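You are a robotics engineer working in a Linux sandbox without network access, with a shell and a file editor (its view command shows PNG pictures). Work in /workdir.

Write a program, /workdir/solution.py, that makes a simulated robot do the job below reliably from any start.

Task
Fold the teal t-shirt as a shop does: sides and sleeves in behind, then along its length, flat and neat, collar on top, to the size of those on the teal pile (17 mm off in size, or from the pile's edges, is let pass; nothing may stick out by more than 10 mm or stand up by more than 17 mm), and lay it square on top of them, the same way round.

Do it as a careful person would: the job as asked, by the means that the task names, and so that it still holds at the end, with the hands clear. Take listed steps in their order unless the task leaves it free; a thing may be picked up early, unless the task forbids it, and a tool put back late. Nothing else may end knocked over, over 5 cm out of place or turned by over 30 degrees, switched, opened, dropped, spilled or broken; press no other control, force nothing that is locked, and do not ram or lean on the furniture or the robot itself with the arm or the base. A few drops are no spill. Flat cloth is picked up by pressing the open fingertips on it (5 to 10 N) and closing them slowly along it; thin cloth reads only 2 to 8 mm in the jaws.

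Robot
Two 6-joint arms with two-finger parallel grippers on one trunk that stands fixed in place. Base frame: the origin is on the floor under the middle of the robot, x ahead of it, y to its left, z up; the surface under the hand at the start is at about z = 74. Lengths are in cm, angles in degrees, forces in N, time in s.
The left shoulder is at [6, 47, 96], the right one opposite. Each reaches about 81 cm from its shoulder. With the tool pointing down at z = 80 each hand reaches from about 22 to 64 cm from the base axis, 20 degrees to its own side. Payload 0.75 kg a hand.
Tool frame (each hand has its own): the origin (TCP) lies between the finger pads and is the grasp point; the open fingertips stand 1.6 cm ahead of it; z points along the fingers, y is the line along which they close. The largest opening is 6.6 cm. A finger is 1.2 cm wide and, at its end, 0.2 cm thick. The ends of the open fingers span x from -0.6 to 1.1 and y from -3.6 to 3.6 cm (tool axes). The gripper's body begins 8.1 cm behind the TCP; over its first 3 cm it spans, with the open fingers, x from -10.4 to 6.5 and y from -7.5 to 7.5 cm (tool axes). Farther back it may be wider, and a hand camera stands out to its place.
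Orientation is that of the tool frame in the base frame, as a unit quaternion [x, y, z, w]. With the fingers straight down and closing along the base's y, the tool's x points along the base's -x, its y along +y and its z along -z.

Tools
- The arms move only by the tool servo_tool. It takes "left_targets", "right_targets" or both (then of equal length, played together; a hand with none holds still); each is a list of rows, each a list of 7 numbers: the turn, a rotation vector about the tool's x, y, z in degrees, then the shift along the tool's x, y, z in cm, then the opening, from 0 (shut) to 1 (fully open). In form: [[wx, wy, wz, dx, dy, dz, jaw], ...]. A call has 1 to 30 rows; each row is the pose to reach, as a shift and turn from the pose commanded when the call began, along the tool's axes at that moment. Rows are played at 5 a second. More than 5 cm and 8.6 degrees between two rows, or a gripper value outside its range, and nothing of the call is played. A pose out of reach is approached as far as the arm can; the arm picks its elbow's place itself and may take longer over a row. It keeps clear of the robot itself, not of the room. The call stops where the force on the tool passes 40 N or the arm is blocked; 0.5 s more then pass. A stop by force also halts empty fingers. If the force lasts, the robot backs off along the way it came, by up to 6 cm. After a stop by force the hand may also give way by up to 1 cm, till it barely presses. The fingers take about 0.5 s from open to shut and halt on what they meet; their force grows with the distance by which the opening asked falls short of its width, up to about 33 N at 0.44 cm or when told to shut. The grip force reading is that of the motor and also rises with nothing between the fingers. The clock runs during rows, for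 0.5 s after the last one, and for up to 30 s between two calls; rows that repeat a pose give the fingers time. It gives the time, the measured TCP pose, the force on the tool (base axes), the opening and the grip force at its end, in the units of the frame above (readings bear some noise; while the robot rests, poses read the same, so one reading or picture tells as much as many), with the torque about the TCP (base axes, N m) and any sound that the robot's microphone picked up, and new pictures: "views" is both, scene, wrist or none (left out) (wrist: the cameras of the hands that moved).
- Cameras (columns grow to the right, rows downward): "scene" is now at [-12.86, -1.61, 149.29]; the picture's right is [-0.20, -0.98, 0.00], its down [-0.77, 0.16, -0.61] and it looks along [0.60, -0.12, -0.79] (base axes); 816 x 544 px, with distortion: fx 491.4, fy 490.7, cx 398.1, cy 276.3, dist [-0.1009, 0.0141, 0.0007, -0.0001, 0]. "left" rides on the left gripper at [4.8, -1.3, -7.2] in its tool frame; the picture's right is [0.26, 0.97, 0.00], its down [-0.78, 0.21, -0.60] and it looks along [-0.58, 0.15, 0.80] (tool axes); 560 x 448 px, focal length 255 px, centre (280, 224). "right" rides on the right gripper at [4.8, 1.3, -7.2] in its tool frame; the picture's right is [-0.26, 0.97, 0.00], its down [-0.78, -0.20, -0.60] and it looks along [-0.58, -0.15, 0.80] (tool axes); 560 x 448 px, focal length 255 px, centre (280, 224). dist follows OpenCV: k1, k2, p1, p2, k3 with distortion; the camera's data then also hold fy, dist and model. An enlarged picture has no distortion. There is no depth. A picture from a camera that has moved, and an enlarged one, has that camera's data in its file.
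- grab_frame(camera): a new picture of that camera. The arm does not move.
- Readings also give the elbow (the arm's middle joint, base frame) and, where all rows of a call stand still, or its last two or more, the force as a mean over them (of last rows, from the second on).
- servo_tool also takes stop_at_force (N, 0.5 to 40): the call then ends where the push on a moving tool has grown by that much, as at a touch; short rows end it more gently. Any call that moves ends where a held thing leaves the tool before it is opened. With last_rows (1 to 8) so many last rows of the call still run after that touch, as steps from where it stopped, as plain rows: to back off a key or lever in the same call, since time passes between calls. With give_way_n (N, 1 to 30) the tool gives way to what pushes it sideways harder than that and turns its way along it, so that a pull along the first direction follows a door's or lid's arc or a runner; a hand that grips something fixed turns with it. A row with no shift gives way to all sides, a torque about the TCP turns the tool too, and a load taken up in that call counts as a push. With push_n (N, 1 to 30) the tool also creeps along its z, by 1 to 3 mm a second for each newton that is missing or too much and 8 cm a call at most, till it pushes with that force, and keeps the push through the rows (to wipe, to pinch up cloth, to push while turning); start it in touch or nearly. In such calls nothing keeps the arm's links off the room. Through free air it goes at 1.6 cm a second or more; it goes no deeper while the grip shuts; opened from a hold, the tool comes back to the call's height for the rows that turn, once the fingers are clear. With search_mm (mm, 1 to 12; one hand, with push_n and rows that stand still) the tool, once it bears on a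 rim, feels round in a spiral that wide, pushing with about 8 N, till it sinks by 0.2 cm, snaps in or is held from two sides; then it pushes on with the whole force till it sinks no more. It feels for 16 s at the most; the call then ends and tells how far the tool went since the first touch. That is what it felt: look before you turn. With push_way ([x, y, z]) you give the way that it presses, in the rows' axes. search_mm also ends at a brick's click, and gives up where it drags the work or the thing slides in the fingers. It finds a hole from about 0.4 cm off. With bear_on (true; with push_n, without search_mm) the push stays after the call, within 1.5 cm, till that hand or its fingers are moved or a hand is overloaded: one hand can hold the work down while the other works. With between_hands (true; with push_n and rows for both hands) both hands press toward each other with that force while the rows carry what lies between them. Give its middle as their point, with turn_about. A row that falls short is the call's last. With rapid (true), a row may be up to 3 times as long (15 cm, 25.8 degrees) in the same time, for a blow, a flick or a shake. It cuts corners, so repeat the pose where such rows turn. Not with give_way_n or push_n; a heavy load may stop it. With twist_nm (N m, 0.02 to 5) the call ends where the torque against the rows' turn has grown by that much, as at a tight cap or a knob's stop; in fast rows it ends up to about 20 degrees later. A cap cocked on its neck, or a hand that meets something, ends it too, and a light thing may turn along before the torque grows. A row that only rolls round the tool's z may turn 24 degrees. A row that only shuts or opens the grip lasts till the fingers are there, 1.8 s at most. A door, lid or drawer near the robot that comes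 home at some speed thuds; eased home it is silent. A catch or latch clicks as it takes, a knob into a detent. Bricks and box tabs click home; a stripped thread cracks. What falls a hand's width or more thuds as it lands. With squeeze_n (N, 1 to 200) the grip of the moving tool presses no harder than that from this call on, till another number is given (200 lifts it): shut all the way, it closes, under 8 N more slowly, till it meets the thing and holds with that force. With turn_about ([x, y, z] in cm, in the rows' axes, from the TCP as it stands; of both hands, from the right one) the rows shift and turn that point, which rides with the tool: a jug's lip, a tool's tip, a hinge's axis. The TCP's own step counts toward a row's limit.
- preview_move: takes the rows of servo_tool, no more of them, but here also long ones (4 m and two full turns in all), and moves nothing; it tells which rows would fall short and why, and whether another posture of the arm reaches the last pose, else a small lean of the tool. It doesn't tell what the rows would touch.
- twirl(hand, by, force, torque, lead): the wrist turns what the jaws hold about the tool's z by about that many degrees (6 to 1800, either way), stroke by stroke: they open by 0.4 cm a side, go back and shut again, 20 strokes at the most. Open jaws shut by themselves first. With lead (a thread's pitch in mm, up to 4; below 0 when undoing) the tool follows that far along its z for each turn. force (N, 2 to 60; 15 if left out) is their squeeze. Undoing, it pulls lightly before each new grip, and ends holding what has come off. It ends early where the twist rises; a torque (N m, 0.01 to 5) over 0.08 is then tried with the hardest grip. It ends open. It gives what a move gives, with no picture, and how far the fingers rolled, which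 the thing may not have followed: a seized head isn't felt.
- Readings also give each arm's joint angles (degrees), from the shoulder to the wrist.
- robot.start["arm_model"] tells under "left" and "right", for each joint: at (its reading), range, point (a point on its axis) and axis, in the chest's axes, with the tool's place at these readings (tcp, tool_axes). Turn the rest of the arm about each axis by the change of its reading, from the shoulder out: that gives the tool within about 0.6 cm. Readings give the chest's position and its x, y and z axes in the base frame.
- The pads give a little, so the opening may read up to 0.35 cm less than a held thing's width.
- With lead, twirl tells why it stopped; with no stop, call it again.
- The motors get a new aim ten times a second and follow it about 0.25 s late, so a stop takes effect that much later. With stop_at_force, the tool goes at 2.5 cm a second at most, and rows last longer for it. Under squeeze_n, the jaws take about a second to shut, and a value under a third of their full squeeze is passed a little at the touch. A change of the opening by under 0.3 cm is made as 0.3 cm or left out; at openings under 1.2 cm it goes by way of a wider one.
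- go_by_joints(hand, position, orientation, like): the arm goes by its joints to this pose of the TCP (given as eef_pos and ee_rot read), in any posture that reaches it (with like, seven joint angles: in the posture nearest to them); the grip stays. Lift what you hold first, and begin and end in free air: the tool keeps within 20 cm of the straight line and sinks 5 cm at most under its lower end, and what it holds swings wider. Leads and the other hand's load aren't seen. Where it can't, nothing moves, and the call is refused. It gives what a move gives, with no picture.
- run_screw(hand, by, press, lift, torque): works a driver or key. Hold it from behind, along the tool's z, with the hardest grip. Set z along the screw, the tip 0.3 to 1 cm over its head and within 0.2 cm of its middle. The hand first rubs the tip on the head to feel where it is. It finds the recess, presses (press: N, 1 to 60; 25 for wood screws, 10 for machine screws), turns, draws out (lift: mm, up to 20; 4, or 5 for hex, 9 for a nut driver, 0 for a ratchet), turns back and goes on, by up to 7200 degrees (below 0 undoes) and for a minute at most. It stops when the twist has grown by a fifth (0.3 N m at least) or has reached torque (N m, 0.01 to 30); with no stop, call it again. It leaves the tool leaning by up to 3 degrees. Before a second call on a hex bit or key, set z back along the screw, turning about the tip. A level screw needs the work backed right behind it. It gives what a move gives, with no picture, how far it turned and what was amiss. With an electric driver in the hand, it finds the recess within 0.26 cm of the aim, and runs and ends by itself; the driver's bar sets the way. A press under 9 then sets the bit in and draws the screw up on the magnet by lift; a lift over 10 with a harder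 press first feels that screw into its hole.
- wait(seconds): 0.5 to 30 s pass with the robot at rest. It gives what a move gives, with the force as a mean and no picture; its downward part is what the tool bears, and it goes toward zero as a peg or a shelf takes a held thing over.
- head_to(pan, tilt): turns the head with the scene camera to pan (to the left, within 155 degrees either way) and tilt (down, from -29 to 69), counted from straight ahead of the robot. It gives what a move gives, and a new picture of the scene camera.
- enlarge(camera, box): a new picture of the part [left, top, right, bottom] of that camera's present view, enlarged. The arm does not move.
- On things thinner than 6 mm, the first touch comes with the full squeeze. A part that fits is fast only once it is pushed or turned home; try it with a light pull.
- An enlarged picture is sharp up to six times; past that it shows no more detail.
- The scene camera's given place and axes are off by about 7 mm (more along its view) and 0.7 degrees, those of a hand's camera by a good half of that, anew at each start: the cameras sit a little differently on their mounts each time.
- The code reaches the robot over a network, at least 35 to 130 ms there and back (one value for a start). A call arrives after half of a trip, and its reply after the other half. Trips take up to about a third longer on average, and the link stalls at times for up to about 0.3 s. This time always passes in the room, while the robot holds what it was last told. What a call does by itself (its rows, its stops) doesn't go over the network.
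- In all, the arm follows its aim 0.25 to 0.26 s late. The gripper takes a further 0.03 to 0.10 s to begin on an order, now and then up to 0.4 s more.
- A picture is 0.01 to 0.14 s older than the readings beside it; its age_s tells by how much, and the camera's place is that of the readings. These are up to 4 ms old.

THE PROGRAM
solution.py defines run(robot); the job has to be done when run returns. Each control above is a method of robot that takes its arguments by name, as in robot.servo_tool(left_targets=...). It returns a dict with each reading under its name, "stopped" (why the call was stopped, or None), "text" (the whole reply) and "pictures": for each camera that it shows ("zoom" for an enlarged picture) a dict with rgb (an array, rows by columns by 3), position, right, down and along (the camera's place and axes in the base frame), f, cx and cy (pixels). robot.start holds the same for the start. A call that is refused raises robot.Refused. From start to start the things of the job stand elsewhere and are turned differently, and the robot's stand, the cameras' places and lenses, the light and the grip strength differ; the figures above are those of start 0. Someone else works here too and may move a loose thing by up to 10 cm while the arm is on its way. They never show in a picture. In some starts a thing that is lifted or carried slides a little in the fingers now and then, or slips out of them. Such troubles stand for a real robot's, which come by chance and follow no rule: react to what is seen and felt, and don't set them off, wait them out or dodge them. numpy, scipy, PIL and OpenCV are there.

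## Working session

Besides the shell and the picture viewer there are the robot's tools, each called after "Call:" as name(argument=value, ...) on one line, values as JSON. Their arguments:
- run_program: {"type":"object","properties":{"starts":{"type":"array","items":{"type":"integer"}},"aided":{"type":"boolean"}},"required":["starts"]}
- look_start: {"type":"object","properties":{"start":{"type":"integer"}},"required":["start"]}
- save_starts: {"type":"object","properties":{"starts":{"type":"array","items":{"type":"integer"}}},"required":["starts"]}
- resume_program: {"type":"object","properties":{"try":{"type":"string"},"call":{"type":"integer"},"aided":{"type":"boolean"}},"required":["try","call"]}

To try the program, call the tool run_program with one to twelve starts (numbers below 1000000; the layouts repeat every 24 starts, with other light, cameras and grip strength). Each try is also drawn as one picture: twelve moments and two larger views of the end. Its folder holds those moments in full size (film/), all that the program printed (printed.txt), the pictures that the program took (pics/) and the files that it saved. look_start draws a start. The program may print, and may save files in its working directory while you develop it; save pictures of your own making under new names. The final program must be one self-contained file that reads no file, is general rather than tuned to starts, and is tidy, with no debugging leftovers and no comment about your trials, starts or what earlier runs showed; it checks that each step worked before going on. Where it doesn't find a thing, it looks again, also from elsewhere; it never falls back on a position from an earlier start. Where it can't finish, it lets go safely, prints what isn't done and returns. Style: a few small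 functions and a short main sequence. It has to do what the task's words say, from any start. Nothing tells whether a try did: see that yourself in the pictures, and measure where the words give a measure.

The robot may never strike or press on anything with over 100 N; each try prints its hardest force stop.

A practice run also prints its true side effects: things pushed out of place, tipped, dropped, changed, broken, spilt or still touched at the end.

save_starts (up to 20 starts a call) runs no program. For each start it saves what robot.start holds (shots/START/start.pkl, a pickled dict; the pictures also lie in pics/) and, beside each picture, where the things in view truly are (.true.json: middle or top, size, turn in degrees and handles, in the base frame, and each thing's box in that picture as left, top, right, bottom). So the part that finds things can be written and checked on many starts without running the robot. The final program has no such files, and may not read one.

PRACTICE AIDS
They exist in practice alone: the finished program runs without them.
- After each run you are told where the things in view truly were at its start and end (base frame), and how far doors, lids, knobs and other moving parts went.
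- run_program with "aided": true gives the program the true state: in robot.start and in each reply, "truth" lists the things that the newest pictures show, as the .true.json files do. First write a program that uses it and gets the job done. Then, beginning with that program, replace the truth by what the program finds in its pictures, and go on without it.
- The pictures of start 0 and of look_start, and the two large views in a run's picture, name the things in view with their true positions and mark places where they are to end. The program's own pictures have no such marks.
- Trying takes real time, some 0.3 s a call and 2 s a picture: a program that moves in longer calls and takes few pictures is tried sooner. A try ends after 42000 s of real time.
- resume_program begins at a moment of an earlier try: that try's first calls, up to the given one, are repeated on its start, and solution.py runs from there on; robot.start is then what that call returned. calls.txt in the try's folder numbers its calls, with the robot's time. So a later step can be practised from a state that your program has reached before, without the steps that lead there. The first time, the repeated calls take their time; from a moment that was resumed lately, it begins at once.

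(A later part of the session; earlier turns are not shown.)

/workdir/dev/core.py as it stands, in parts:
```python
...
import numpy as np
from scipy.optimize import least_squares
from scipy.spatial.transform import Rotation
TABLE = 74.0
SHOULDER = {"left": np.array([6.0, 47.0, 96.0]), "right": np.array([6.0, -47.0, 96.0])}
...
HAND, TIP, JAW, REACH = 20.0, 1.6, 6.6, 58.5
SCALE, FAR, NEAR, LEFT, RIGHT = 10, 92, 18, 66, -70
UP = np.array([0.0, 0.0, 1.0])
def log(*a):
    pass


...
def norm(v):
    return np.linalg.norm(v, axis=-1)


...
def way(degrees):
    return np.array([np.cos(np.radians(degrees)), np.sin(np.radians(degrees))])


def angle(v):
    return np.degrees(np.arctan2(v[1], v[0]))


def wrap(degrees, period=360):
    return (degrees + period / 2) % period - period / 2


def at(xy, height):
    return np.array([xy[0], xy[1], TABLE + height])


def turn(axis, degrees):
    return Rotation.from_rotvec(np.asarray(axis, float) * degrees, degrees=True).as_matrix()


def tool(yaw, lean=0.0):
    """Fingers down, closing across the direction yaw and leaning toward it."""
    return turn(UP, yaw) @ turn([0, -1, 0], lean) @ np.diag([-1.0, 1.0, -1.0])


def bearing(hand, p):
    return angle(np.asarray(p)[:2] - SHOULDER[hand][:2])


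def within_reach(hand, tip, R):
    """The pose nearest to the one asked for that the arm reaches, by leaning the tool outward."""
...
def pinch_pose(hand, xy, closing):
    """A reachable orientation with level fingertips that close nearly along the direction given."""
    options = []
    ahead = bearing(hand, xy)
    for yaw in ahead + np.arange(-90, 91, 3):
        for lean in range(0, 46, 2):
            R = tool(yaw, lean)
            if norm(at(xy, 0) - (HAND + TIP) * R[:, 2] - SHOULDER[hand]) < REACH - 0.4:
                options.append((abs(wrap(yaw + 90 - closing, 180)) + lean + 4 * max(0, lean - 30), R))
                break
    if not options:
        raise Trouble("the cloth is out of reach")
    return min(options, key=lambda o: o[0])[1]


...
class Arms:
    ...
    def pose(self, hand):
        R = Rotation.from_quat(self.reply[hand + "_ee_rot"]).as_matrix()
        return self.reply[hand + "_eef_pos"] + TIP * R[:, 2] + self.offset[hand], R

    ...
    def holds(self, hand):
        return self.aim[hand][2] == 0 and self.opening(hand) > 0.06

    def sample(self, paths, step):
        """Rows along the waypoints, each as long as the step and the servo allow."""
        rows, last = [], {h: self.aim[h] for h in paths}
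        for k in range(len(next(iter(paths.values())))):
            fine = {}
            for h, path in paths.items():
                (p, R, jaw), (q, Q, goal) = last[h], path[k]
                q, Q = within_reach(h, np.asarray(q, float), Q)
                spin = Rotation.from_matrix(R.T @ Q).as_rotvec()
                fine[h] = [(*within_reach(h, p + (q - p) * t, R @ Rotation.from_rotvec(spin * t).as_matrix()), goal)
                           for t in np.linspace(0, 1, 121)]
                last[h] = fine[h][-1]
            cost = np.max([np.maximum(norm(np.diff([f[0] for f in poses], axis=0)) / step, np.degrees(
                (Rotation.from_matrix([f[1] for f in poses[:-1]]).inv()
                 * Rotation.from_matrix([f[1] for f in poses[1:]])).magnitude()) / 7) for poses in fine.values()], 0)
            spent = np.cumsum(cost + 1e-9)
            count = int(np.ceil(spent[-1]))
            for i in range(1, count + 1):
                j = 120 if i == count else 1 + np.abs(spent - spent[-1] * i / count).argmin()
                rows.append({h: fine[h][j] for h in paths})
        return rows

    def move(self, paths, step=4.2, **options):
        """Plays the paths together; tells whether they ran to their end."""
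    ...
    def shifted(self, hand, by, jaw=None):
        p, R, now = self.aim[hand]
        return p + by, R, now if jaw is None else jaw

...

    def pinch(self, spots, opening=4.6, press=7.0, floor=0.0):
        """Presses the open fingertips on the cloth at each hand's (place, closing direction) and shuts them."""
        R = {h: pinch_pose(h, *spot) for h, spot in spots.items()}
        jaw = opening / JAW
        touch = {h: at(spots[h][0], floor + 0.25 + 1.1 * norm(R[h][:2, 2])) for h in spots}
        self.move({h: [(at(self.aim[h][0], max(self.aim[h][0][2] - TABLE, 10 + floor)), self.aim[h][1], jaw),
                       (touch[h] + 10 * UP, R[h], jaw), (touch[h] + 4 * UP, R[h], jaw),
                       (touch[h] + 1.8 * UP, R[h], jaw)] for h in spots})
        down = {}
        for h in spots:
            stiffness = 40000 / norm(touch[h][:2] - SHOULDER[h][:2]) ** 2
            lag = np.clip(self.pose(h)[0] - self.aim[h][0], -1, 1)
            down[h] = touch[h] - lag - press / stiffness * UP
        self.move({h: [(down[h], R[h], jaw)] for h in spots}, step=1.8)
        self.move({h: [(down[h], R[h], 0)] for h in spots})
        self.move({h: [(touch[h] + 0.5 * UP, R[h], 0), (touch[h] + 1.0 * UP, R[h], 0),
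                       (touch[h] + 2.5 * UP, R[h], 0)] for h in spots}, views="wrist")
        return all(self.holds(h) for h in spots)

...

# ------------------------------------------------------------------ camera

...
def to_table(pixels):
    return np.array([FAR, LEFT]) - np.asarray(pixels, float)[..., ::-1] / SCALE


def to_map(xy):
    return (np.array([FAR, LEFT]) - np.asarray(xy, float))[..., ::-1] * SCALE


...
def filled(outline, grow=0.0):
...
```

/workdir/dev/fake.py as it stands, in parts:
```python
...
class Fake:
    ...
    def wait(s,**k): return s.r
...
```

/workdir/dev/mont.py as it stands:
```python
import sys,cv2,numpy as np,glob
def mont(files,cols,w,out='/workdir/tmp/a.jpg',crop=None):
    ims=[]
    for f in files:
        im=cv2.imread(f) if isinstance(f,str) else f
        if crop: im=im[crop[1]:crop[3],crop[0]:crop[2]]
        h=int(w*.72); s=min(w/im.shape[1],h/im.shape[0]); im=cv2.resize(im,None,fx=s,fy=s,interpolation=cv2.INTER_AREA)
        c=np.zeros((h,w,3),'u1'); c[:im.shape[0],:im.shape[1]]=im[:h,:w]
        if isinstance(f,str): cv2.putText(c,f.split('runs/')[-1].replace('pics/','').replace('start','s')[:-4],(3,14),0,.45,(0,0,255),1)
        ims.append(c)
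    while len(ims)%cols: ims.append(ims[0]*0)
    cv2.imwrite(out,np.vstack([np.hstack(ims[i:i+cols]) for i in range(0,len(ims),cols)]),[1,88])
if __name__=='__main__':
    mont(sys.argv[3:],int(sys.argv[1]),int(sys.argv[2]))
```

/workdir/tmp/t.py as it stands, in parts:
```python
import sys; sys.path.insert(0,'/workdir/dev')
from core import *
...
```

```bash
cd /workdir; ls runs/007_start0; python3 - <<'E'
import sys,glob; sys.path.insert(0,'dev')
from mont import mont
fs=[]
for s in range(6):
    fs+=[glob.glob(f'runs/007_start{s}/*_{k}.png')[0] for k in ('cigar','held','diag','end')]
mont(fs,4,460,crop=(60,150,860,726))
E
cat runs/007_start0/log.txt
```

```text
01_cal.pkl
02_start.pkl
02_start.png
03_cigar.pkl
03_cigar.png
04_held.pkl
04_held.png
05_diag.pkl
05_diag.png
06_side.pkl
06_side.png
07_end.pkl
07_end.png
calls.txt
film
film.png
log.txt
pics
printed.txt
solution.py
  t=3.8 | l [24. 64. 38.] e[-0.3  0.  -0.7] lean0 F[-3 -2 -3] o6.59 g0 | r [ 24. -64.  38.] e[-0.2  0.1 -0.4] lean0 F[-2  4 -4] o6.59 g0
  t=8.0 | l [33. 42.  9.] e[ 0.2 -0.4  0.4] lean0 F[0 0 2] o6.59 g0
  t=10.8 | l [60. 44.  9.] e[ 0.1 -0.4  0.4] lean0 F[2 0 2] o6.59 g0
  t=13.5 | l [52. 19.  9.] e[ 0.2 -0.3  0.9] lean0 F[ 1 -1  3] o6.59 g0
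  t=16.0 | l [33.  9.  9.] e[ 0.4 -0.3  0.8] lean0 F[0 1 2] o6.59 g0
  t=20.1 | l [24. 64. 38.] e[-0.4 -0.2 -0.7] lean0 F[-2 -3 -3] o6.59 g0
  t=24.7 | r [31. -0.  9.] e[0.2 0.4 0.9] lean0 F[0 1 1] o6.59 g0
  t=27.8 | r [ 56. -24.   9.] e[0.  0.4 0.5] lean0 F[1 1 2] o6.59 g0
  t=30.3 | r [ 38. -38.   9.] e[0.2 0.3 0.6] lean0 F[1 0 2] o6.59 g0
  t=33.5 | r [ 24. -64.  38.] e[-0.3  0.2 -0.4] lean0 F[-2  2 -3] o6.59 g0
[81] dump 01_cal
[81] err [ 0.65 -0.13 -0.26 -0.54 -1.06 -1.87  0.11  0.45  0.21 -0.11 -0.61 -0.41]
[83] dump 02_start
  t=39.4 | l [29.5 -0.7  2.1] e[ 0.3 -0.3  0.9] lean0 F[ 1 -2  2] o4.61 g0
  t=40.4 | l [29.2 -0.4 -1.1] e[ 0.6 -0.6  1.6] lean0 F[0 0 8] o4.58 g0
  t=42.1 | l [29.2 -0.4 -1.1] e[ 0.7 -0.8  1.5] lean0 F[ 2  0 14] o0.38 g33
  t=43.3 | l [29.5 -0.7  2.8] e[-0.1  0.6 -1.9] lean0 F[ 0  1 -3] o0.38 g33
  t=48.3 | l [62. 46. 54.] e[-0.2  0.2 -0.1] lean55 F[-7  1 -8] o0.35 g33
  t=52.7 | l [29.   4.   2.5] e[0.2 0.  0.5] lean0 F[-3  5  0] o0.35 g33
  t=54.4 | l [29.   4.  11.5] e[-0.2  0.5 -1.7] lean0 F[-1  0 -3] o3.95 g0
  t=58.6 | l [24. 64. 38.] e[-0.3 -0.1 -0.4] lean0 F[-3 -2 -3] o6.54 g0
[621] dump 03_cigar
[621] cigar area 572
  t=62.7 | l [50.  38.3  2.1] e[ 0.2 -0.3  0.5] lean0 F[1 0 2] o4.54 g0
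  t=63.7 | l [49.7 38.6 -0.6] e[ 0.4 -0.6  1. ] lean0 F[-1  0  9] o4.56 g1
  t=65.0 | l [49.7 38.6 -0.6] e[ 0.4 -0.7  1. ] lean0 F[-1  0 13] o0.22 g33
  t=66.2 | l [50.  38.3  2.8] e[-0.9 -0.1 -1.6] lean0 F[-1 -1 -3] o0.22 g33
  t=70.4 | l [29. -6. 54.] e[-0.   0.5  0.3] lean59 F[-2  7 -8] o0.22 g33
  t=75.0 | l [49.  50.   2.5] e[-0.2 -0.7 -0.1] lean0 F[-4  0  1] o0.22 g32
[1031] dump 04_held
[1031] held area 565
[1031] length 49.05802686615107
  t=80.7 | r [32.8  5.7  2.2] e[0.2 0.  0.7] lean8 F[1 1 2] o4.61 g0
  t=81.7 | r [32.6  5.7 -0.9] e[0.4 0.3 1.4] lean8 F[ 1  4 11] o4.58 g0
  t=87.2 | r [32.6  5.7 -0.9] e[0.4 0.5 1.4] lean8 F[ 2  5 11] o0.77 g5
  t=88.9 | r [32.8  5.7  2.9] e[-0.3 -0.8 -2.2] lean8 F[ 1  3 -3] o0.37 g32
[1554] D 48.70007823767668
  t=92.3 | r [62. -1. 36.] e[-0.5  0.1 -0.1] lean62 F[-8 -5 -4] o0.35 g32 | l [62.  47.7 36. ] e[-0.1 -0.2 -0.4] lean23 F[-10  -2  -5] o0.22 g33
  t=96.1 | r [28. -1.  2.] e[0.4 0.3 0.8] lean0 F[1 3 2] o0.35 g31 | l [29.7 47.7  2. ] e[ 0.4 -0.6  0.4] lean0 F[ 0 -1  2] o0.22 g33
  t=97.8 | l [29.7 47.7 11. ] e[-0.6 -0.4 -0.7] lean0 F[-1 -1 -3] o3.92 g0
  t=100.2 | l [24. 64. 38.] e[-0.3  0.  -0.7] lean0 F[-2 -1 -3] o6.59 g0
[1846] dump 05_diag
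[1846] diag area 713
  t=106.2 | l [50.  15.4  2.1] e[ 0.2 -0.3  0.9] lean0 F[ 2 -1  2] o4.61 g0
  t=107.3 | l [49.8 15.7 -1.2] e[ 0.4 -0.5  1.4] lean0 F[ 1  0 11] o4.64 g1
  t=108.5 | l [49.8 15.7 -1.2] e[ 0.4 -0.5  1.4] lean0 F[-2  1 10] o0.29 g33
  t=109.6 | l [50.  15.4  2.8] e[-0.7  0.4 -1.9] lean0 F[ 0  1 -3] o0.29 g33
[2097] D 28.40870301010923
  t=113.2 | r [56. -5. 46.] e[-0.3 -0.   0.1] lean59 F[-7 -6 -6] o0.35 g31 | l [67.6 21.  46. ] e[-0.1  0.1 -0.3] lean63 F[-8  3 -4] o0.29 g33
  t=117.5 | r [26.  8.  2.] e[ 0.4 -0.3  0.1] lean0 F[ -3 -10   0] o0.35 g30 | l [28.  36.3  2. ] e[ 0.6 -0.5  0.5] lean0 F[ 1 -1  3] o0.29 g33
[2316] dump 06_side
[2316] side area 786
[2316] attempt True
  t=120.3 | l [28.  36.3 11. ] e[-0.6 -0.  -0.4] lean0 F[ 0  0 -4] o3.98 g0 | r [26.  8. 11.] e[ 0.1 -0.7 -2.5] lean3 F[ 5 11 -1] o3.95 g0
  t=125.0 | l [24. 64. 38.] e[-0.2 -0.  -0.6] lean0 F[-2 -2 -3] o6.58 g0 | r [ 24. -64.  38.] e[-0.1  0.4 -0.4] lean0 F[-2  3 -4] o6.59 g0
[2404] dump 07_end
[2404] end area 1258
```

View /workdir/tmp/a.jpg

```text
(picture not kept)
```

```bash
cd /workdir; python3 - <<'E'
import sys,glob; sys.path.insert(0,'dev')
from mont import mont
fs=[]
for s in range(6,12):
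    fs+=[glob.glob(f'runs/007_start{s}/*_{k}.png')[0] for k in ('cigar','held','diag','end')]
mont(fs,4,460,crop=(60,150,860,726))
E
for s in 0 1 2 3 4 5 6 7 8 9 10 11; do echo $s $(grep -E "length| D |err|end area" runs/007_start$s/log.txt | sed 's/\[[0-9]*\] //; s/\(\.[0-9][0-9]\)[0-9]*/\1/') $(tail -1 runs/007_start$s/log.txt | cut -d' ' -f1); done; grep -hv "^\[" runs/007_start*/log.txt | grep -E "g[0-9]+ [A-Za-z]" | head
```

```text
0 err [ 0.65 -0.13 -0.26 -0.54 -1.06 -1.87 0.11 0.45 0.21 -0.11 -0.61 -0.41] length 49.05 D 48.70 D 28.40 end area 1258 [2404]
1 err [ 0.99 -0.39 -0.76 -0.45 -1.54 -1.4 0.14 0.4 0.22 -0.16 -0.51 -0.44] length 47.48 D 47.18 D 30.40 end area 1194 [2249]
2 err [ 1.13 1.48 0.03 2.88 -1.39 0.08 -0.05 0.11 -0.16 -0.01 -0.02 0.11] length 45.55 D 45.19 D 40.59 end area 827 [2241]
3 err [ 0.65 -0.8 0.27 -2.03 -1.93 -1.25 -0.06 -0.4 0.06 0.03 0.23 -0.19] length 47.37 D 46.30 D 30.13 end area 1206 [2512]
4 err [ 0.75 -1.06 0.23 -1.29 -0.94 -2.14 0.14 0.39 0.37 -0.12 -0.73 -1.07] length 50.40 D 49.32 D 32.66 end area 1072 [2504]
5 err [ 1.3 -0.58 -0.37 0.55 -1.54 -1.92 0.08 0.31 0.01 -0.08 -0.24 -0.13] length 46.66 D 45.59 D 30.26 end area 671 [2503]
6 err [ 0.61 -0.93 0.7 -1.89 -0.1 1.36 -0.16 -0.36 -0. 0.1 0.21 0.06] length 49.12 D 48.72 D 31.09 end area 1106 [2234]
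7 err [ 0.12 0. -0.66 -0.66 0.32 -1.54 0.03 0.03 -0.06 0.03 -0.08 0.02] length 43.33 D 43.15 D 29.77 end area 1082 [2455]
8 err [-0.84 -0.92 -0.71 -0.96 1.55 0.52 -0.04 -0.36 0.06 0.08 0.25 0.02] length 47.12 D 46.77 D 25.91 end area 941 [2004]
9 err [ 0.16 -0.31 -0.17 -0.99 0.06 -0.08 -0.01 -0.34 0.02 0.02 0.23 -0.02] length 48.45 D 47.37 D 30.03 end area 1016 [2564]
10 err [-0.25 0.75 0.53 0.83 -1.28 0.32 -0.21 0.54 -0.16 0.12 -0.36 0.13] length 50.42 D 49.32 D 30.87 end area 1087 [2554]
11 err [ 0.11 0.08 -0.89 0.11 -0.37 -0.7 0.07 -0.14 -0.02 -0.06 0.15 -0.03] length 49.57 D 48.49 D 30.80 end area 572 [2460]
  t=120.4 | l [24. 64. 38.] e[  2.6 -16.1 -12.1] lean0 F[ 0  0 -3] o6.56 g0 | r [ 24. -64.  38.] e[  1.3  47.2 -12. ] lean0 F[4 5 2] o6.60 g0 right hand out of reach, approached as far as the arm can: row 12 (row 12: joint 6 at its end (1 is at the shoulder); short by 0.8 cm and 2.0 degrees)
```

View /workdir/tmp/a.jpg

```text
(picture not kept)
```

```bash
cd /workdir
cat > dev/gridview.py <<'E'
import sys,cv2,numpy as np,pickle
sys.path.insert(0,'/workdir/dev')
from core import *
def gridview(f,x=(22,72),y=(-10,52),z=1.5,marks=True):
    im=cv2.imread(f) if isinstance(f,str) else f.copy()
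    a=to_map((x[1],y[1])).astype(int); b=to_map((x[0],y[0])).astype(int)
    im=cv2.resize(im[a[1]:b[1],a[0]:b[0]],None,fx=z,fy=z,interpolation=cv2.INTER_CUBIC)
    P=lambda xy: tuple(np.int32(np.round((to_map(xy)-a)*z)).tolist())
    for X in range(int(np.ceil(x[0]/5)*5),x[1]+1,5):
        cv2.putText(im,str(X),(2,P((X,0))[1]+4),0,.4,(0,0,0),1)
        for Y in range(int(np.ceil(y[0]/5)*5),y[1]+1,5): cv2.circle(im,P((X,Y)),1,(0,0,255),-1)
    for Y in range(int(np.ceil(y[0]/5)*5),y[1]+1,5): cv2.putText(im,str(Y),(P((0,Y))[0]-8,12),0,.4,(0,0,0),1)
    if isinstance(f,str):
        cv2.putText(im,f.split('runs/')[-1][:-4],(25,28),0,.45,(0,0,255),1)
        if marks:
            try:
                for t in pickle.load(open(f[:-3]+'pkl','rb')):
                    if isinstance(t,dict) and 'own_corners' in t:
                        for i,c in enumerate(t['own_corners']+[t['neck']]):
                            cv2.circle(im,P(c[:2]),3,(255,0,255),-1); cv2.putText(im,'0123n'[i],P(c[:2]),0,.5,(255,0,255),1)
            except Exception as e: pass
    return im
def sheet(ims,cols,out='/workdir/tmp/a.jpg'):
    ims=list(ims)
    while len(ims)%cols: ims.append(ims[0]*0)
    cv2.imwrite(out,np.vstack([np.hstack(ims[i:i+cols]) for i in range(0,len(ims),cols)]),[1,88])
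E
python3 - <<'E'
import sys; sys.path.insert(0,'dev')
from gridview import *
sheet([gridview(f'runs/007_start{s}.png') for s in ('7/07_end','8/07_end','3/07_end','10/05_diag')],2)
E
```

```text
(no output)
```

View /workdir/tmp/a.jpg

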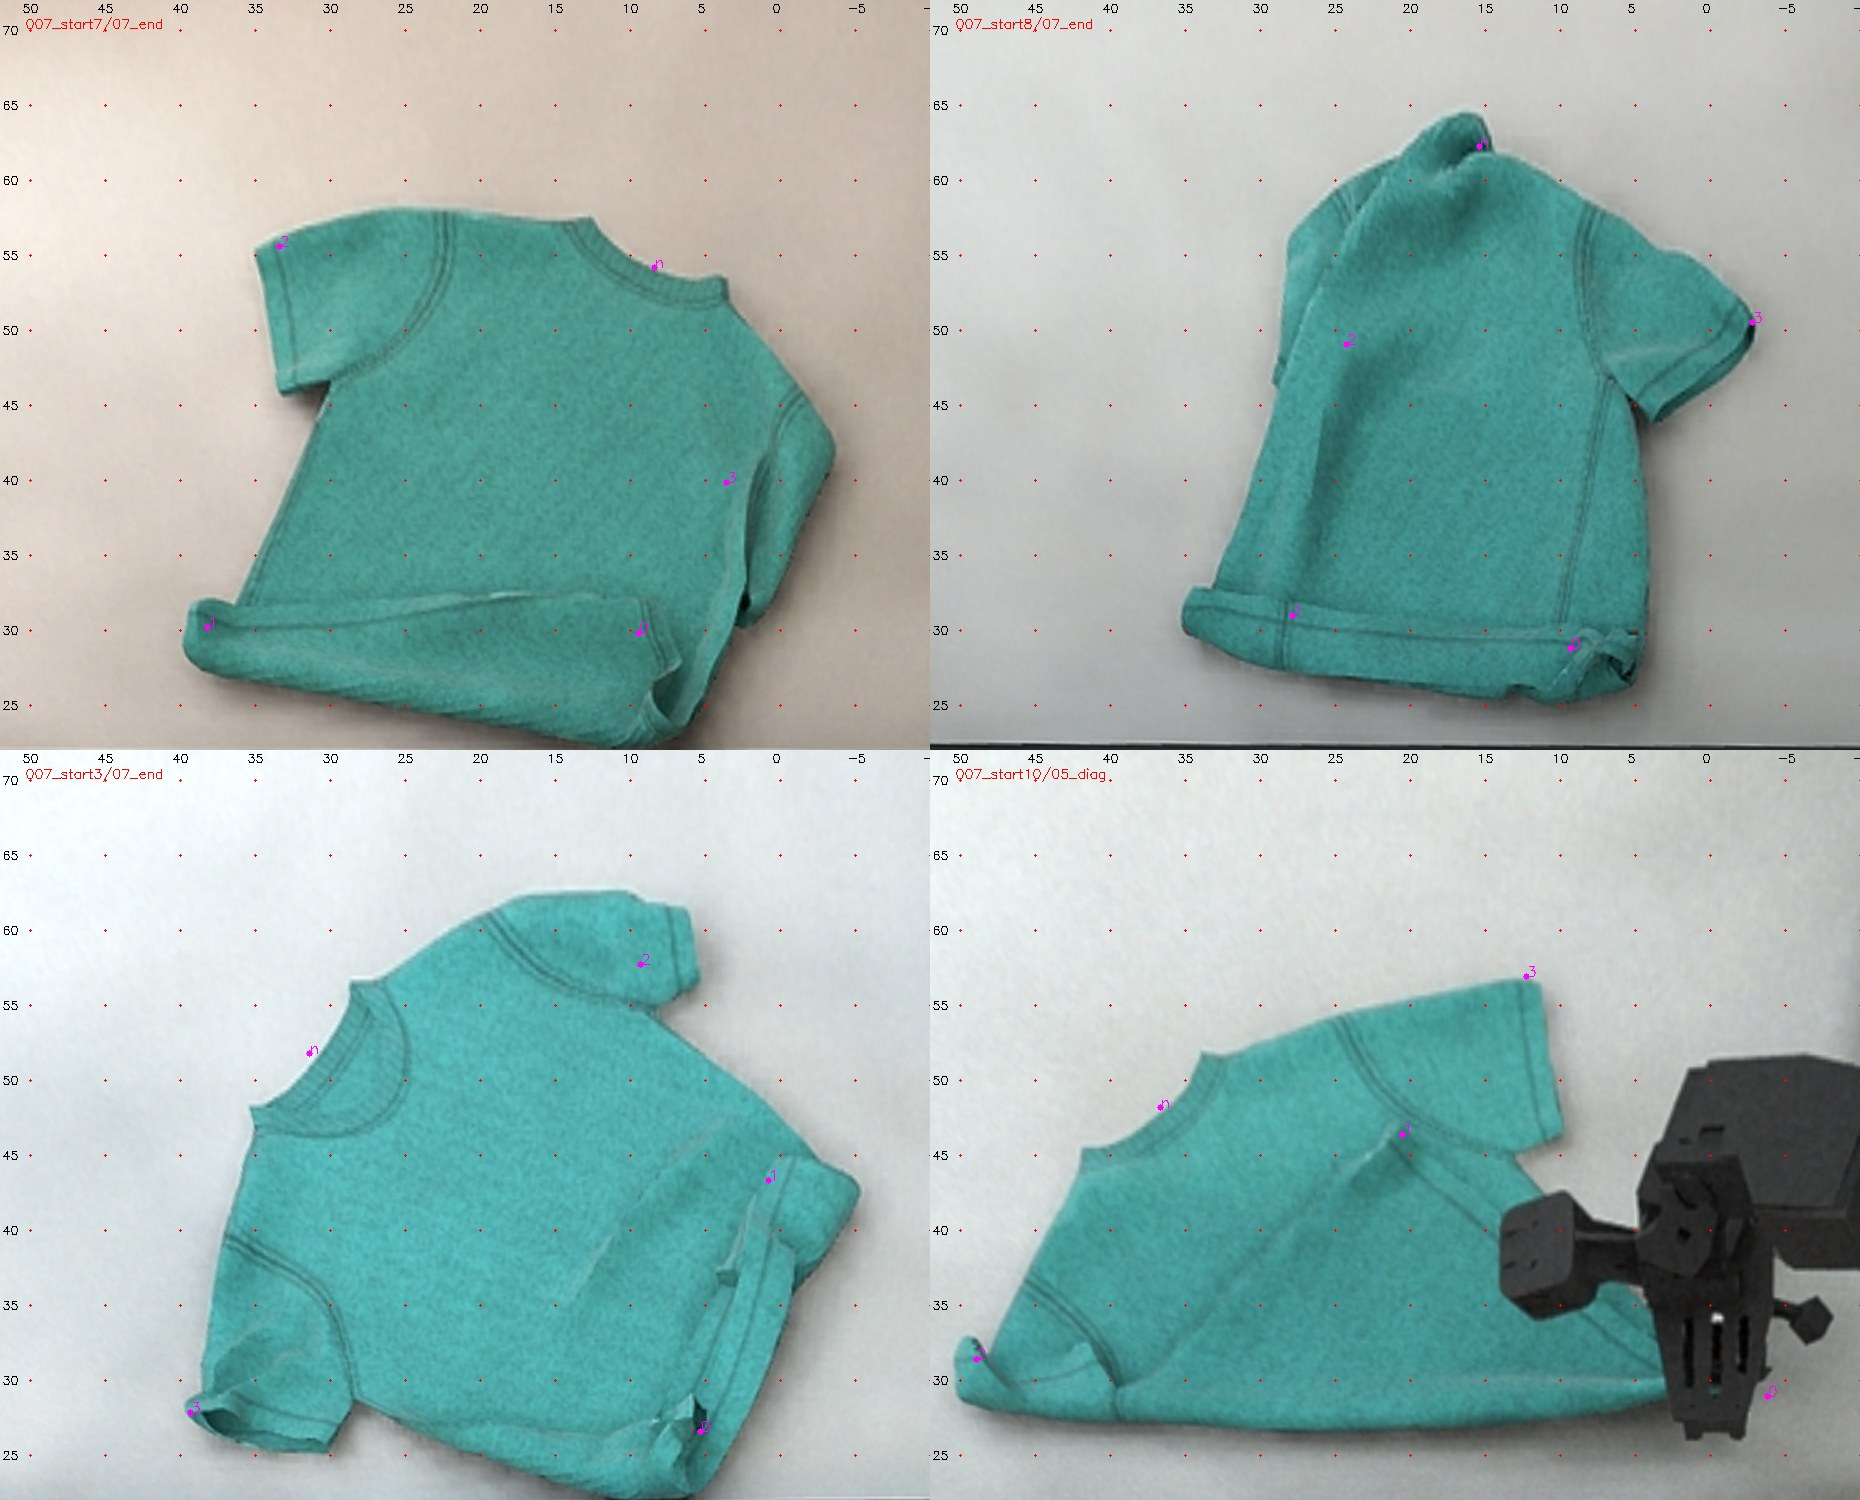

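```bash
cd /workdir; cp solution.py dev/b3.py
cat > solution.py <<'E'
import time,os
def run(robot):
    t=time.time()
    for i in range(8): robot.wait(seconds=1)
    print(os.getcwd(), round(t%10000), round(time.time()%10000), sorted(robot.start.keys())[:3], 'truth' in robot.start)
E
head -30 runs/007_start3/calls.txt | cut -c1-150; tail -22 runs/007_start3/calls.txt | cut -c1-100
```

```text
1 3.9 s servo_tool
2 5.1 s head_to
3 8.1 s servo_tool
4 8.1 s enlarge
5 10.9 s servo_tool
6 10.9 s enlarge
7 13.6 s servo_tool
8 13.7 s enlarge
9 16.2 s servo_tool
10 16.2 s enlarge
11 20.4 s servo_tool
12 24.9 s servo_tool
13 25.0 s enlarge
14 28.1 s servo_tool
15 28.2 s enlarge
16 30.6 s servo_tool
17 30.7 s enlarge
18 33.8 s servo_tool
19 33.9 s enlarge
20 39.1 s servo_tool
21 40.0 s servo_tool
22 45.6 s servo_tool
23 47.3 s servo_tool
24 51.5 s servo_tool
25 55.9 s servo_tool
26 57.9 s servo_tool
27 62.1 s servo_tool
28 62.1 s enlarge
29 66.6 s servo_tool
30 67.6 s servo_tool
33 78.9 s servo_tool
34 83.5 s servo_tool
35 83.5 s enlarge
36 89.2 s servo_tool
37 90.2 s servo_tool
38 91.5 s servo_tool
39 92.7 s servo_tool
40 95.9 s servo_tool
41 99.8 s servo_tool
42 101.5 s servo_tool
43 104.1 s servo_tool
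44 104.2 s enlarge
45 109.2 s servo_tool
46 110.2 s servo_tool
47 111.4 s servo_tool
48 112.6 s servo_tool
49 116.2 s servo_tool
50 120.4 s servo_tool
51 120.4 s enlarge
52 122.4 s servo_tool
53 128.8 s servo_tool
54 128.9 s enlarge
```

Call:
resume_program(try="007_start3", call=1, aided=true)

```text
start 3: the program ran to its end; ended at 16 s after 8 calls; force stops 0; side effects: none; picture: runs/008_start3/film.png
truly, at the start (base frame, cm): teal t-shirt middle [47.7, -2.3, 76.2], its own corners (two of the hem, then the upper outer ends) [[43.9, -6.3, 74.3], [47.9, -1.6, 74.2], [53.1, -6.8, 74.1], [39.4, 6.7, 74.1]], the middle of its top edge [50.7, 2.7, 74.2], 22% lying open; folded teal t-shirt middle [48.8, -43.0, 77.1], turned -111.0 degrees; folded teal t-shirt middle [49.7, -42.6, 75.0], turned -114.0 degrees
truly, at the end (base frame, cm): teal t-shirt middle [47.7, -2.3, 76.2], its own corners (two of the hem, then the upper outer ends) [[43.9, -6.3, 74.3], [47.9, -1.6, 74.2], [53.1, -6.8, 74.1], [39.4, 6.7, 74.1]], the middle of its top edge [50.7, 2.7, 74.2], 22% lying open; brown carton right bottom flap middle [27.8, 85.0, 74.5], turned to -0.0 degrees (shut 90.0, open 0.0)
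truly, parts that move: brown carton right bottom flap turns from 90 (shut) to 0 (open) degrees: -0 at the start, -0 to -0 on the way, -0 at the end
/workdir/runs/008_start3 8886 8906 ['arm_model', 'chest axes', 'chest position'] True
```

Call:
resume_program(try="007_start4", call=1, aided=true)

```text
start 4: the program ran to its end; ended at 16 s after 8 calls; force stops 0; side effects: none; picture: runs/009_start4/film.png
truly, at the start (base frame, cm): teal t-shirt middle [42.5, -2.5, 76.2], its own corners (two of the hem, then the upper outer ends) [[37.7, -5.3, 74.3], [42.8, -1.9, 74.2], [46.4, -8.3, 74.1], [36.9, 8.5, 74.1]], the middle of its top edge [46.7, 1.5, 74.2], 22% lying open; folded teal t-shirt middle [46.4, -31.4, 77.1], turned -89.0 degrees; folded teal t-shirt middle [47.4, -31.0, 75.0], turned -91.0 degrees
truly, at the end (base frame, cm): teal t-shirt middle [42.5, -2.5, 76.2], its own corners (two of the hem, then the upper outer ends) [[37.7, -5.3, 74.3], [42.8, -1.9, 74.2], [46.4, -8.3, 74.1], [36.9, 8.5, 74.1]], the middle of its top edge [46.7, 1.5, 74.2], 22% lying open
/workdir/runs/009_start4 8945 8966 ['arm_model', 'chest axes', 'chest position'] True
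```

```bash
cd /workdir
cat >> dev/core.py <<'E'


# ------------------------------------------------------------------- shirt

HALF = np.array([(0, -1.0), (2.8, -0.7), (5, 0), (6, -1.1), (14, -3.7), (20, -7.2), (25.2, -10.6), (19.8, -19.3),
                 (16.4, -17.7), (16.3, -43.5), (0, -43.5)])
SHAPE = np.vstack([HALF, HALF[-2:0:-1] * [-1, 1]])


def along(polygon, step=0.5):
    """Evenly spaced points on a clockwise polygon, and its outward normals there."""
    points, normals = [], []
    for a, b in zip(polygon, np.roll(polygon, -1, 0)):
        count = max(1, int(norm(b - a) / step))
        points.extend(a + (b - a) * (np.arange(count)[:, None] + 0.5) / count)
        normals.extend([way(angle(b - a) + 90)] * count)
    return np.array(points), np.array(normals)


class Frame:
    """Places on a flat thing: across it to the right, and along it toward its collar."""

    def __init__(self, origin, heading):
        self.origin, self.heading = np.array(origin, float), heading
        self.axes = np.array([way(heading - 90), way(heading)])

    def __call__(self, *place):
        return self.origin + np.squeeze(place) @ self.axes

    def local(self, xy):
        return (xy - self.origin) @ self.axes.T


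def edge_distance(outline):
    """Distance from the outline, negative inside, as a function of places on the table."""
    mask = np.uint8(filled(outline))
    field = (cv2.distanceTransform(1 - mask, cv2.DIST_L2, 5) - cv2.distanceTransform(mask, cv2.DIST_L2, 5)) / SCALE
    return lambda xy: map_coordinates(field, np.moveaxis(to_map(xy), -1, 0)[::-1], order=1, mode="nearest")


def refit(outline, frame, points, normals):
    """The frame moved so that these points of the shape lie on the outline, and which of them then do."""
    distance = edge_distance(outline)

    def gaps(frame):
        place, out = frame(points), 0.5 * normals @ frame.axes
        return np.where(distance(place + out) - distance(place - out) > 0.6, distance(place), 9)

    for slack in (2.5, 1.5, 1.0):
        near = points[np.abs(gaps(frame)) < slack]
        if len(near) > 5:
            start = np.array([*frame.origin, frame.heading])
            best = least_squares(lambda v: np.append(distance(Frame(v[:2], v[2])(near)), 0.1 * (v - start)), start,
                                 loss="soft_l1", f_scale=0.3, diff_step=1e-3).x
            frame = Frame(best[:2], best[2])
    return frame, np.abs(gaps(frame)) < 0.9


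def fit_shirt(outline):
    """The frame, at the collar, in which most of the outline is that of a t-shirt lying flat."""
    mask = cv2.resize(filled(outline).astype(np.float32), None, fx=0.2, fy=0.2, interpolation=cv2.INTER_AREA)
    best = (-np.inf,)
    for heading in range(0, 360, 3):
        frame, shape = Frame((0, 0), heading), np.zeros((141, 141), np.uint8)
        cv2.fillPoly(shape, [np.int32(16 * (70 - 2 * frame(SHAPE + [0, 20])[:, ::-1]))], 1, shift=4)
        soft = cv2.GaussianBlur(np.float32(shape), (0, 0), 2.0)
        score = cv2.filter2D(mask, -1, shape - soft + 0.02 * soft, borderType=cv2.BORDER_CONSTANT)
        _, top, _, pixel = cv2.minMaxLoc(score)
        if top > best[0]:
            best = top, Frame(to_table(np.add(pixel, 0.4) * 5) + frame(0, 20), heading)
    return refit(outline, best[1], *along(SHAPE))


def seams(view):
    """How much darker than its surroundings each pixel is."""
    grey = np.log(view[..., 1:].mean(2).astype(np.float32) + 5)
    return cv2.GaussianBlur(grey, (0, 0), 4) - cv2.GaussianBlur(grey, (0, 0), 1.2)
E
sed -i 's/^from scipy.optimize import least_squares/from scipy.ndimage import map_coordinates\nfrom scipy.optimize import least_squares/' dev/core.py
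python3 - <<'E'
import sys,glob,time; sys.path.insert(0,'dev')
from gridview import *
ims=[];crops=[]
P,Nn=along(SHAPE)
for s in range(12):
  for k in ('05_diag','07_end'):
    f=f'runs/007_start{s}/{k}'; im=cv2.imread(f+'.png'); o,t,e=pickle.load(open(f+'.pkl','rb'))
    t0=time.time(); F,ok=fit_shirt(o); dt=time.time()-t0
    g=np.stack(np.meshgrid(np.arange(-9,9,.1),np.arange(2,-10,-.1)),-1); px=to_map(F(g)).astype('f4')
    c=cv2.remap(seams(im[...,::-1]),px[...,0],px[...,1],1); c=np.uint8(np.clip(128-c*1500,0,255)); crops.append(cv2.cvtColor(c,cv2.COLOR_GRAY2BGR))
    for p,q in zip(F(P),ok): cv2.circle(im,tuple(np.int32(to_map(p)).tolist()),2,(0,255,255) if q else (0,0,255),-1)
    v=gridview(im,z=.5); cv2.putText(v,f'{s} {ok.mean():.2f} {np.round(F.local(np.array(t["neck"][:2])),1)}',(25,30),0,.45,(0,0,255),1); ims.append(v)
print(dt)
sheet(ims,6); sheet(crops,8,'tmp/b.jpg')
E
```

```text
0.5316119194030762
```

View /workdir/tmp/a.jpg

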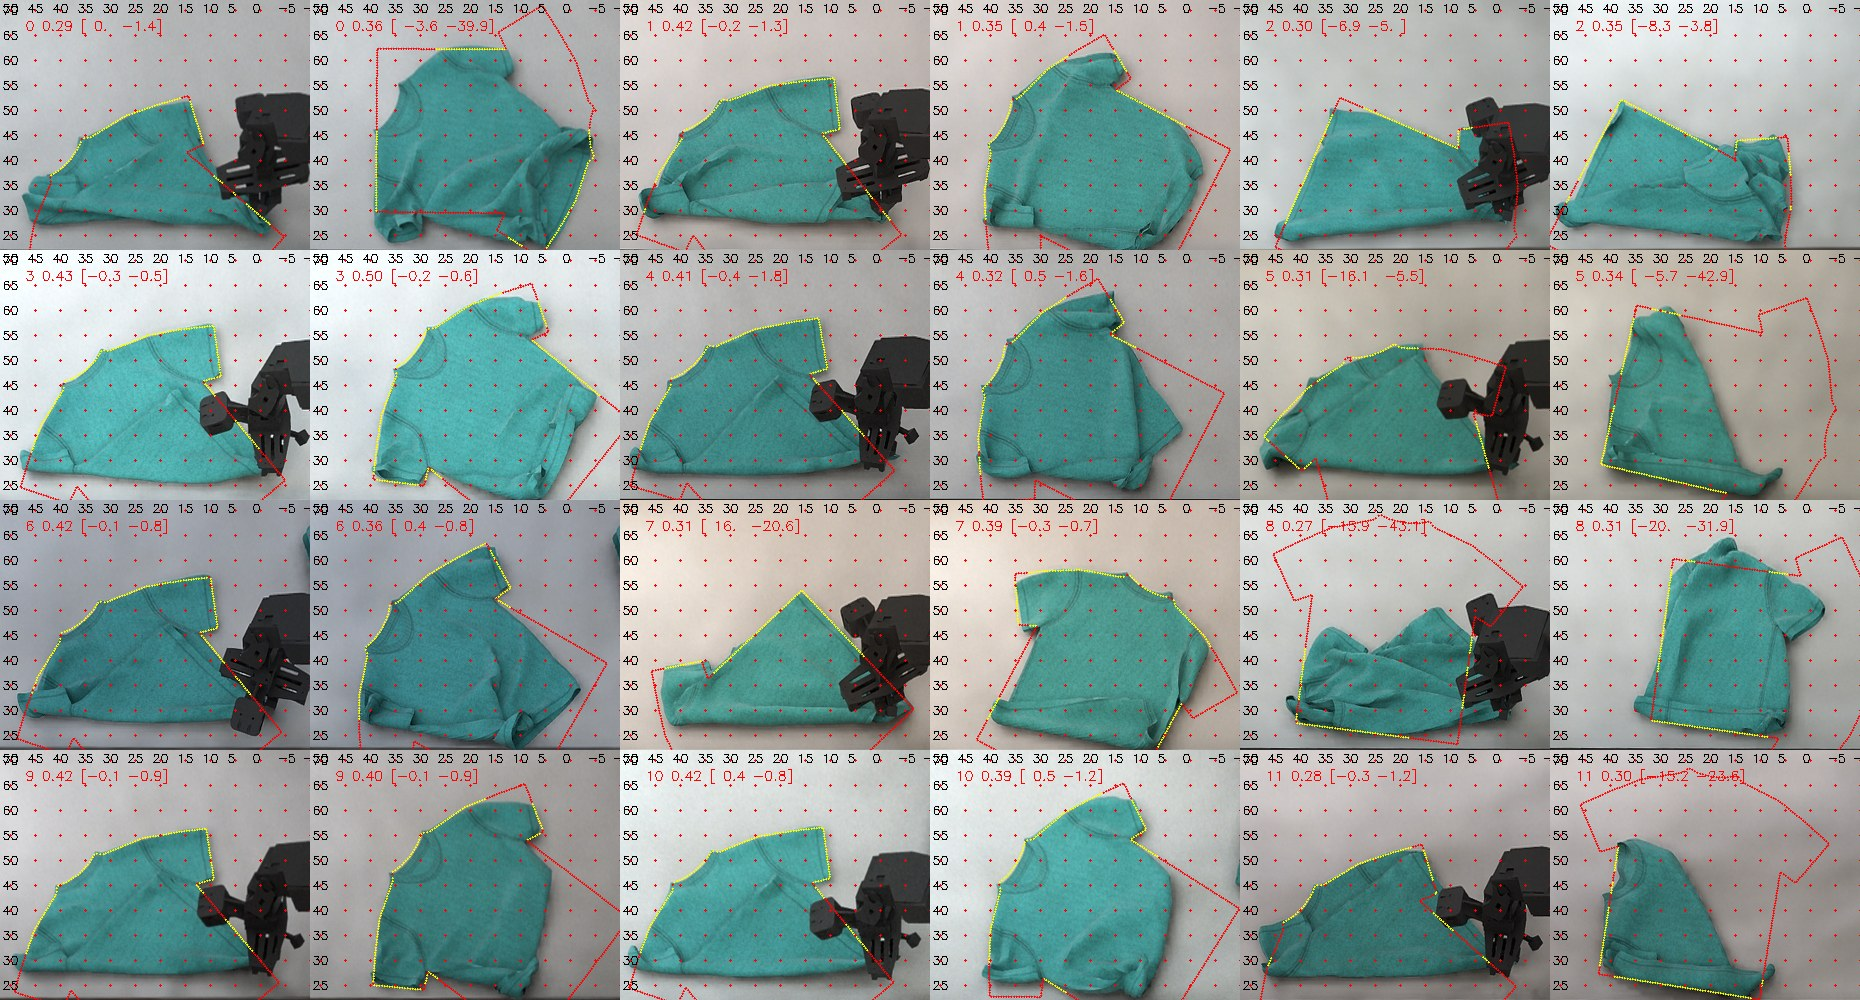

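View /workdir/tmp/b.jpg

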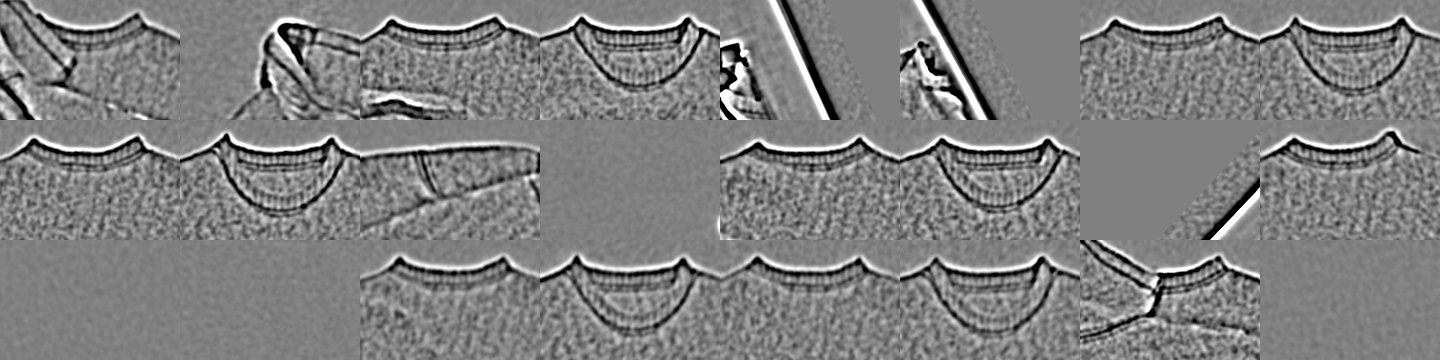

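```bash
cd /workdir; python3 - <<'E'
import re
s=open('dev/core.py').read()
# bearing-relative interpolation
s=s.replace('''                spin = Rotation.from_matrix(R.T @ Q).as_rotvec()
                fine[h] = [(*within_reach(h, p + (q - p) * t, R @ Rotation.from_rotvec(spin * t).as_matrix()), goal)
                           for t in np.linspace(0, 1, 121)]
''','''                R, Q = turn(UP, -bearing(h, p)) @ R, turn(UP, -bearing(h, q)) @ Q
                spin = Rotation.from_matrix(R.T @ Q).as_rotvec(degrees=True)
                fine[h] = [(*within_reach(h, place, turn(UP, bearing(h, place)) @ R @ turn(spin, t)), goal)
                           for t, place in zip(np.linspace(0, 1, 61), np.linspace(p, q, 61))]
''').replace("j = 120 if i == count","j = 60 if i == count").replace("np.arange(-90, 91, 3)","np.arange(-88, 89, 2)")
a=s.index("    def pinch(self"); b=s.index("# ------------------------------------------------------------------ camera")
s=s[:a]+'''    def press(self, poses, jaw, force, floor):
        """Sets the fingertips down on each hand's (place, orientation) and presses them on."""
        touch = {h: at(xy, floor + 0.25 + 1.1 * norm(R[:2, 2])) for h, (xy, R) in poses.items()}
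        self.move({h: [(at(self.aim[h][0], max(self.aim[h][0][2] - TABLE, 10 + floor)), self.aim[h][1], jaw)]
                   + [(touch[h] + height * UP, poses[h][1], jaw) for height in (10, 4, 1.8)] for h in poses})
        down = {}
        for h in poses:
            stiffness = 40000 / norm(touch[h][:2] - SHOULDER[h][:2]) ** 2
            lag = np.clip(self.pose(h)[0] - self.aim[h][0], -1.5, 1.5)
            down[h] = [(touch[h] - lag - force / stiffness * UP, poses[h][1], jaw)]
        self.move(down, step=1.8)
        return touch

    def pinch(self, spots, opening=4.6, sweep=False, floor=0.0):
        """Pinches the cloth up at each hand's (place, closing direction).

        With sweep, one finger pins the place and the other comes in from that direction."""
        out = {h: np.append(way(spots[h][1]), 0) * opening / 2 * sweep for h in spots}
        poses = {h: (xy + out[h][:2], pinch_pose(h, xy + out[h][:2], closing)) for h, (xy, closing) in spots.items()}
        touch = self.press(poses, opening / JAW, 7.0, floor)
        self.move({h: [self.shifted(h, -out[h] * t, opening / JAW * (1 - t)) for t in (0.35, 0.7, 1, 1)]
                   for h in spots})
        self.move({h: [(touch[h] - out[h] + height * UP, poses[h][1], 0) for height in (0.5, 1.0, 2.5)]
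                   for h in spots}, views="wrist")
        return all(self.holds(h) for h in spots)

    def release(self, *hands, toward=None):
        """Lets go and rises; a held edge is stroked over in the direction given."""
        on = np.zeros(3) if toward is None else np.append(way(toward), 0)
        self.move({h: [self.shifted(h, 0, 0.5), self.shifted(h, 0, 0.5), self.shifted(h, 2 * on, 0.5),
                       self.shifted(h, 4 * on + UP, 0.5), self.shifted(h, 5 * on + 9 * UP, 0.5)] for h in hands})

    def upright(self, hand, xy, spin=0.0, toward=0.0, lean=0.0):
        """The hand's orientation at xy, turned by spin, and trailing its fingers as it leans toward a direction."""
        yaw, ahead = angle(self.aim[hand][1][:2, 1]) - 90 + spin, bearing(hand, xy)
        return turn(np.append(way(toward + 90), 0), lean) @ tool(ahead + np.clip(wrap(yaw - ahead), -130, 130))


'''+s[b:]
a=s.index("def fit_shirt"); b=s.index("def seams")
s=s[:a]+'''def fit(outline, shape, headings=range(0, 360, 3)):
    """The frame, at the collar, in which most of the outline follows the shape."""
    mask = cv2.resize(filled(outline).astype(np.float32), None, fx=0.2, fy=0.2, interpolation=cv2.INTER_AREA)
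    best = (-np.inf,)
    for heading in headings:
        frame, stamp = Frame((0, 0), heading), np.zeros((141, 141), np.uint8)
        cv2.fillPoly(stamp, [np.int32(16 * (70 - 2 * frame(shape + [0, 20])[:, ::-1]))], 1, shift=4)
        soft = cv2.GaussianBlur(np.float32(stamp), (0, 0), 2.0)
        score = cv2.filter2D(mask, -1, stamp - soft + 0.02 * soft, borderType=cv2.BORDER_CONSTANT)
        _, top, _, pixel = cv2.minMaxLoc(score)
        if top > best[0]:
            best = top, Frame(to_table(np.add(pixel, 0.4) * 5) + frame(0, 20), heading)
    return refit(outline, best[1], *along(shape))


'''+s[b:]+'''

def neckline(view, frame):
    """How clearly the deep neckline of the front shows."""
    t = np.linspace(-0.95, 0.95, 40)
    arc, dark = np.stack([6 * np.sin(t), -1.2 - 5.8 * np.cos(t)], -1), seams(view)
    return max(np.median(map_coordinates(dark, to_map(frame(arc + [a, b])).T[::-1], order=1))
               for a in np.arange(-0.8, 0.9, 0.2) for b in np.arange(-1, 1.1, 0.1))


def folded_shape(length):
    half = np.vstack([HALF[:4], [(9.35, -2.1), (9.35, -length), (0, -length)]])
    return np.vstack([half, half[-2:0:-1] * [-1, 1]])
'''
open('dev/core.py','w').write(s)
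E
python3 - <<'E'
import sys,glob,time; sys.path.insert(0,'/workdir/dev')
from gridview import *
for k in ('05_diag','07_end'):
  for s in (0,1,3,4,6,7,9,10,11):
    f=f'/workdir/runs/007_start{s}/{k}'; im=cv2.imread(f+'.png')[...,::-1]; o,t,e=pickle.load(open(f+'.pkl','rb'))
    F,ok=fit(o,SHAPE,range(0,120,3)); print(k,s,round(F.heading),round(ok.mean(),2),round(neckline(im,F),3),end=' | ')
  print()
st=pickle.load(open('/workdir/shots/0/start.pkl','rb')); print([j['range'] for j in st['arm_model']['left']['joints']] if 'joints' in st['arm_model']['left'] else st['arm_model']['left'])
import json
for n in range(0,24):
    T=json.load(open(f'/workdir/shots/{n}/pics/000_scene.true.json'))
    T=T if isinstance(T,list) else T.get('things',T)
    print(n,[(t['name'][:12],t.get('centre'),t.get('size')) for t in T if 'shirt' not in t['name']][:3],end=';')
E
```

```text
05_diag 0 49 0.29 0.009 | 05_diag 1 38 0.42 0.008 | 05_diag 3 40 0.43 0.005 | 05_diag 4 42 0.41 0.005 | 05_diag 6 40 0.42 0.008 | 05_diag 7 0 0.27 0.002 | 05_diag 9 40 0.42 0.006 | 05_diag 10 40 0.42 0.005 | 05_diag 11 49 0.28 0.011 | 
07_end 0 59 0.36 0.041 | 07_end 1 63 0.35 0.062 | 07_end 3 51 0.5 0.056 | 07_end 4 63 0.32 0.056 | 07_end 6 60 0.36 0.056 | 07_end 7 77 0.29 -0.0 | 07_end 9 53 0.4 0.044 | 07_end 10 58 0.39 0.04 | 07_end 11 104 0.21 0.02 | 
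{'at': [54.33, 28.7, 0.0, 66.86, 0.07, 85.31, 54.27], 'range': [[-175.0, 175.0], [-104.0, 70.0], [0.0, 0.0], [2.0, 178.0], [-175.0, 175.0], [-105.0, 126.0], [-175.0, 175.0]], 'point': [[6.0, 47.0, -4.81], [6.0, 47.0, 0.0], [6.0, 47.0, 0.0], [17.45, 31.05, 23.45], [29.05, 14.88, 21.52], [34.86, 6.8, 20.55], [34.75, 6.92, 10.07]], 'axis': [[0.0, 0.0, -1.0], [0.8124, 0.5831, 0.0], [0.0, 0.0, 0.0], [0.8124, 0.5831, 0.0], [-0.5804, 0.8086, 0.097], [0.8123, 0.5832, -0.0013], [0.0099, -0.0116, 0.9999]], 'slides': [False, False, False, False, False, False, False], 'tcp': [34.67, 7.03, 0.57], 'tool_axes': [[-1.0, 0.0, 0.0091], [0.0001, 0.9999, 0.0116], [-0.0091, 0.0116, -0.9999]]}
0 [];1 [];2 [];3 [];4 [];5 [];6 [];7 [];8 [];9 [];10 [];11 [];12 [];13 [];14 [];15 [];16 [];17 [];18 [];19 [];20 [];21 [];22 [];23 [];
```

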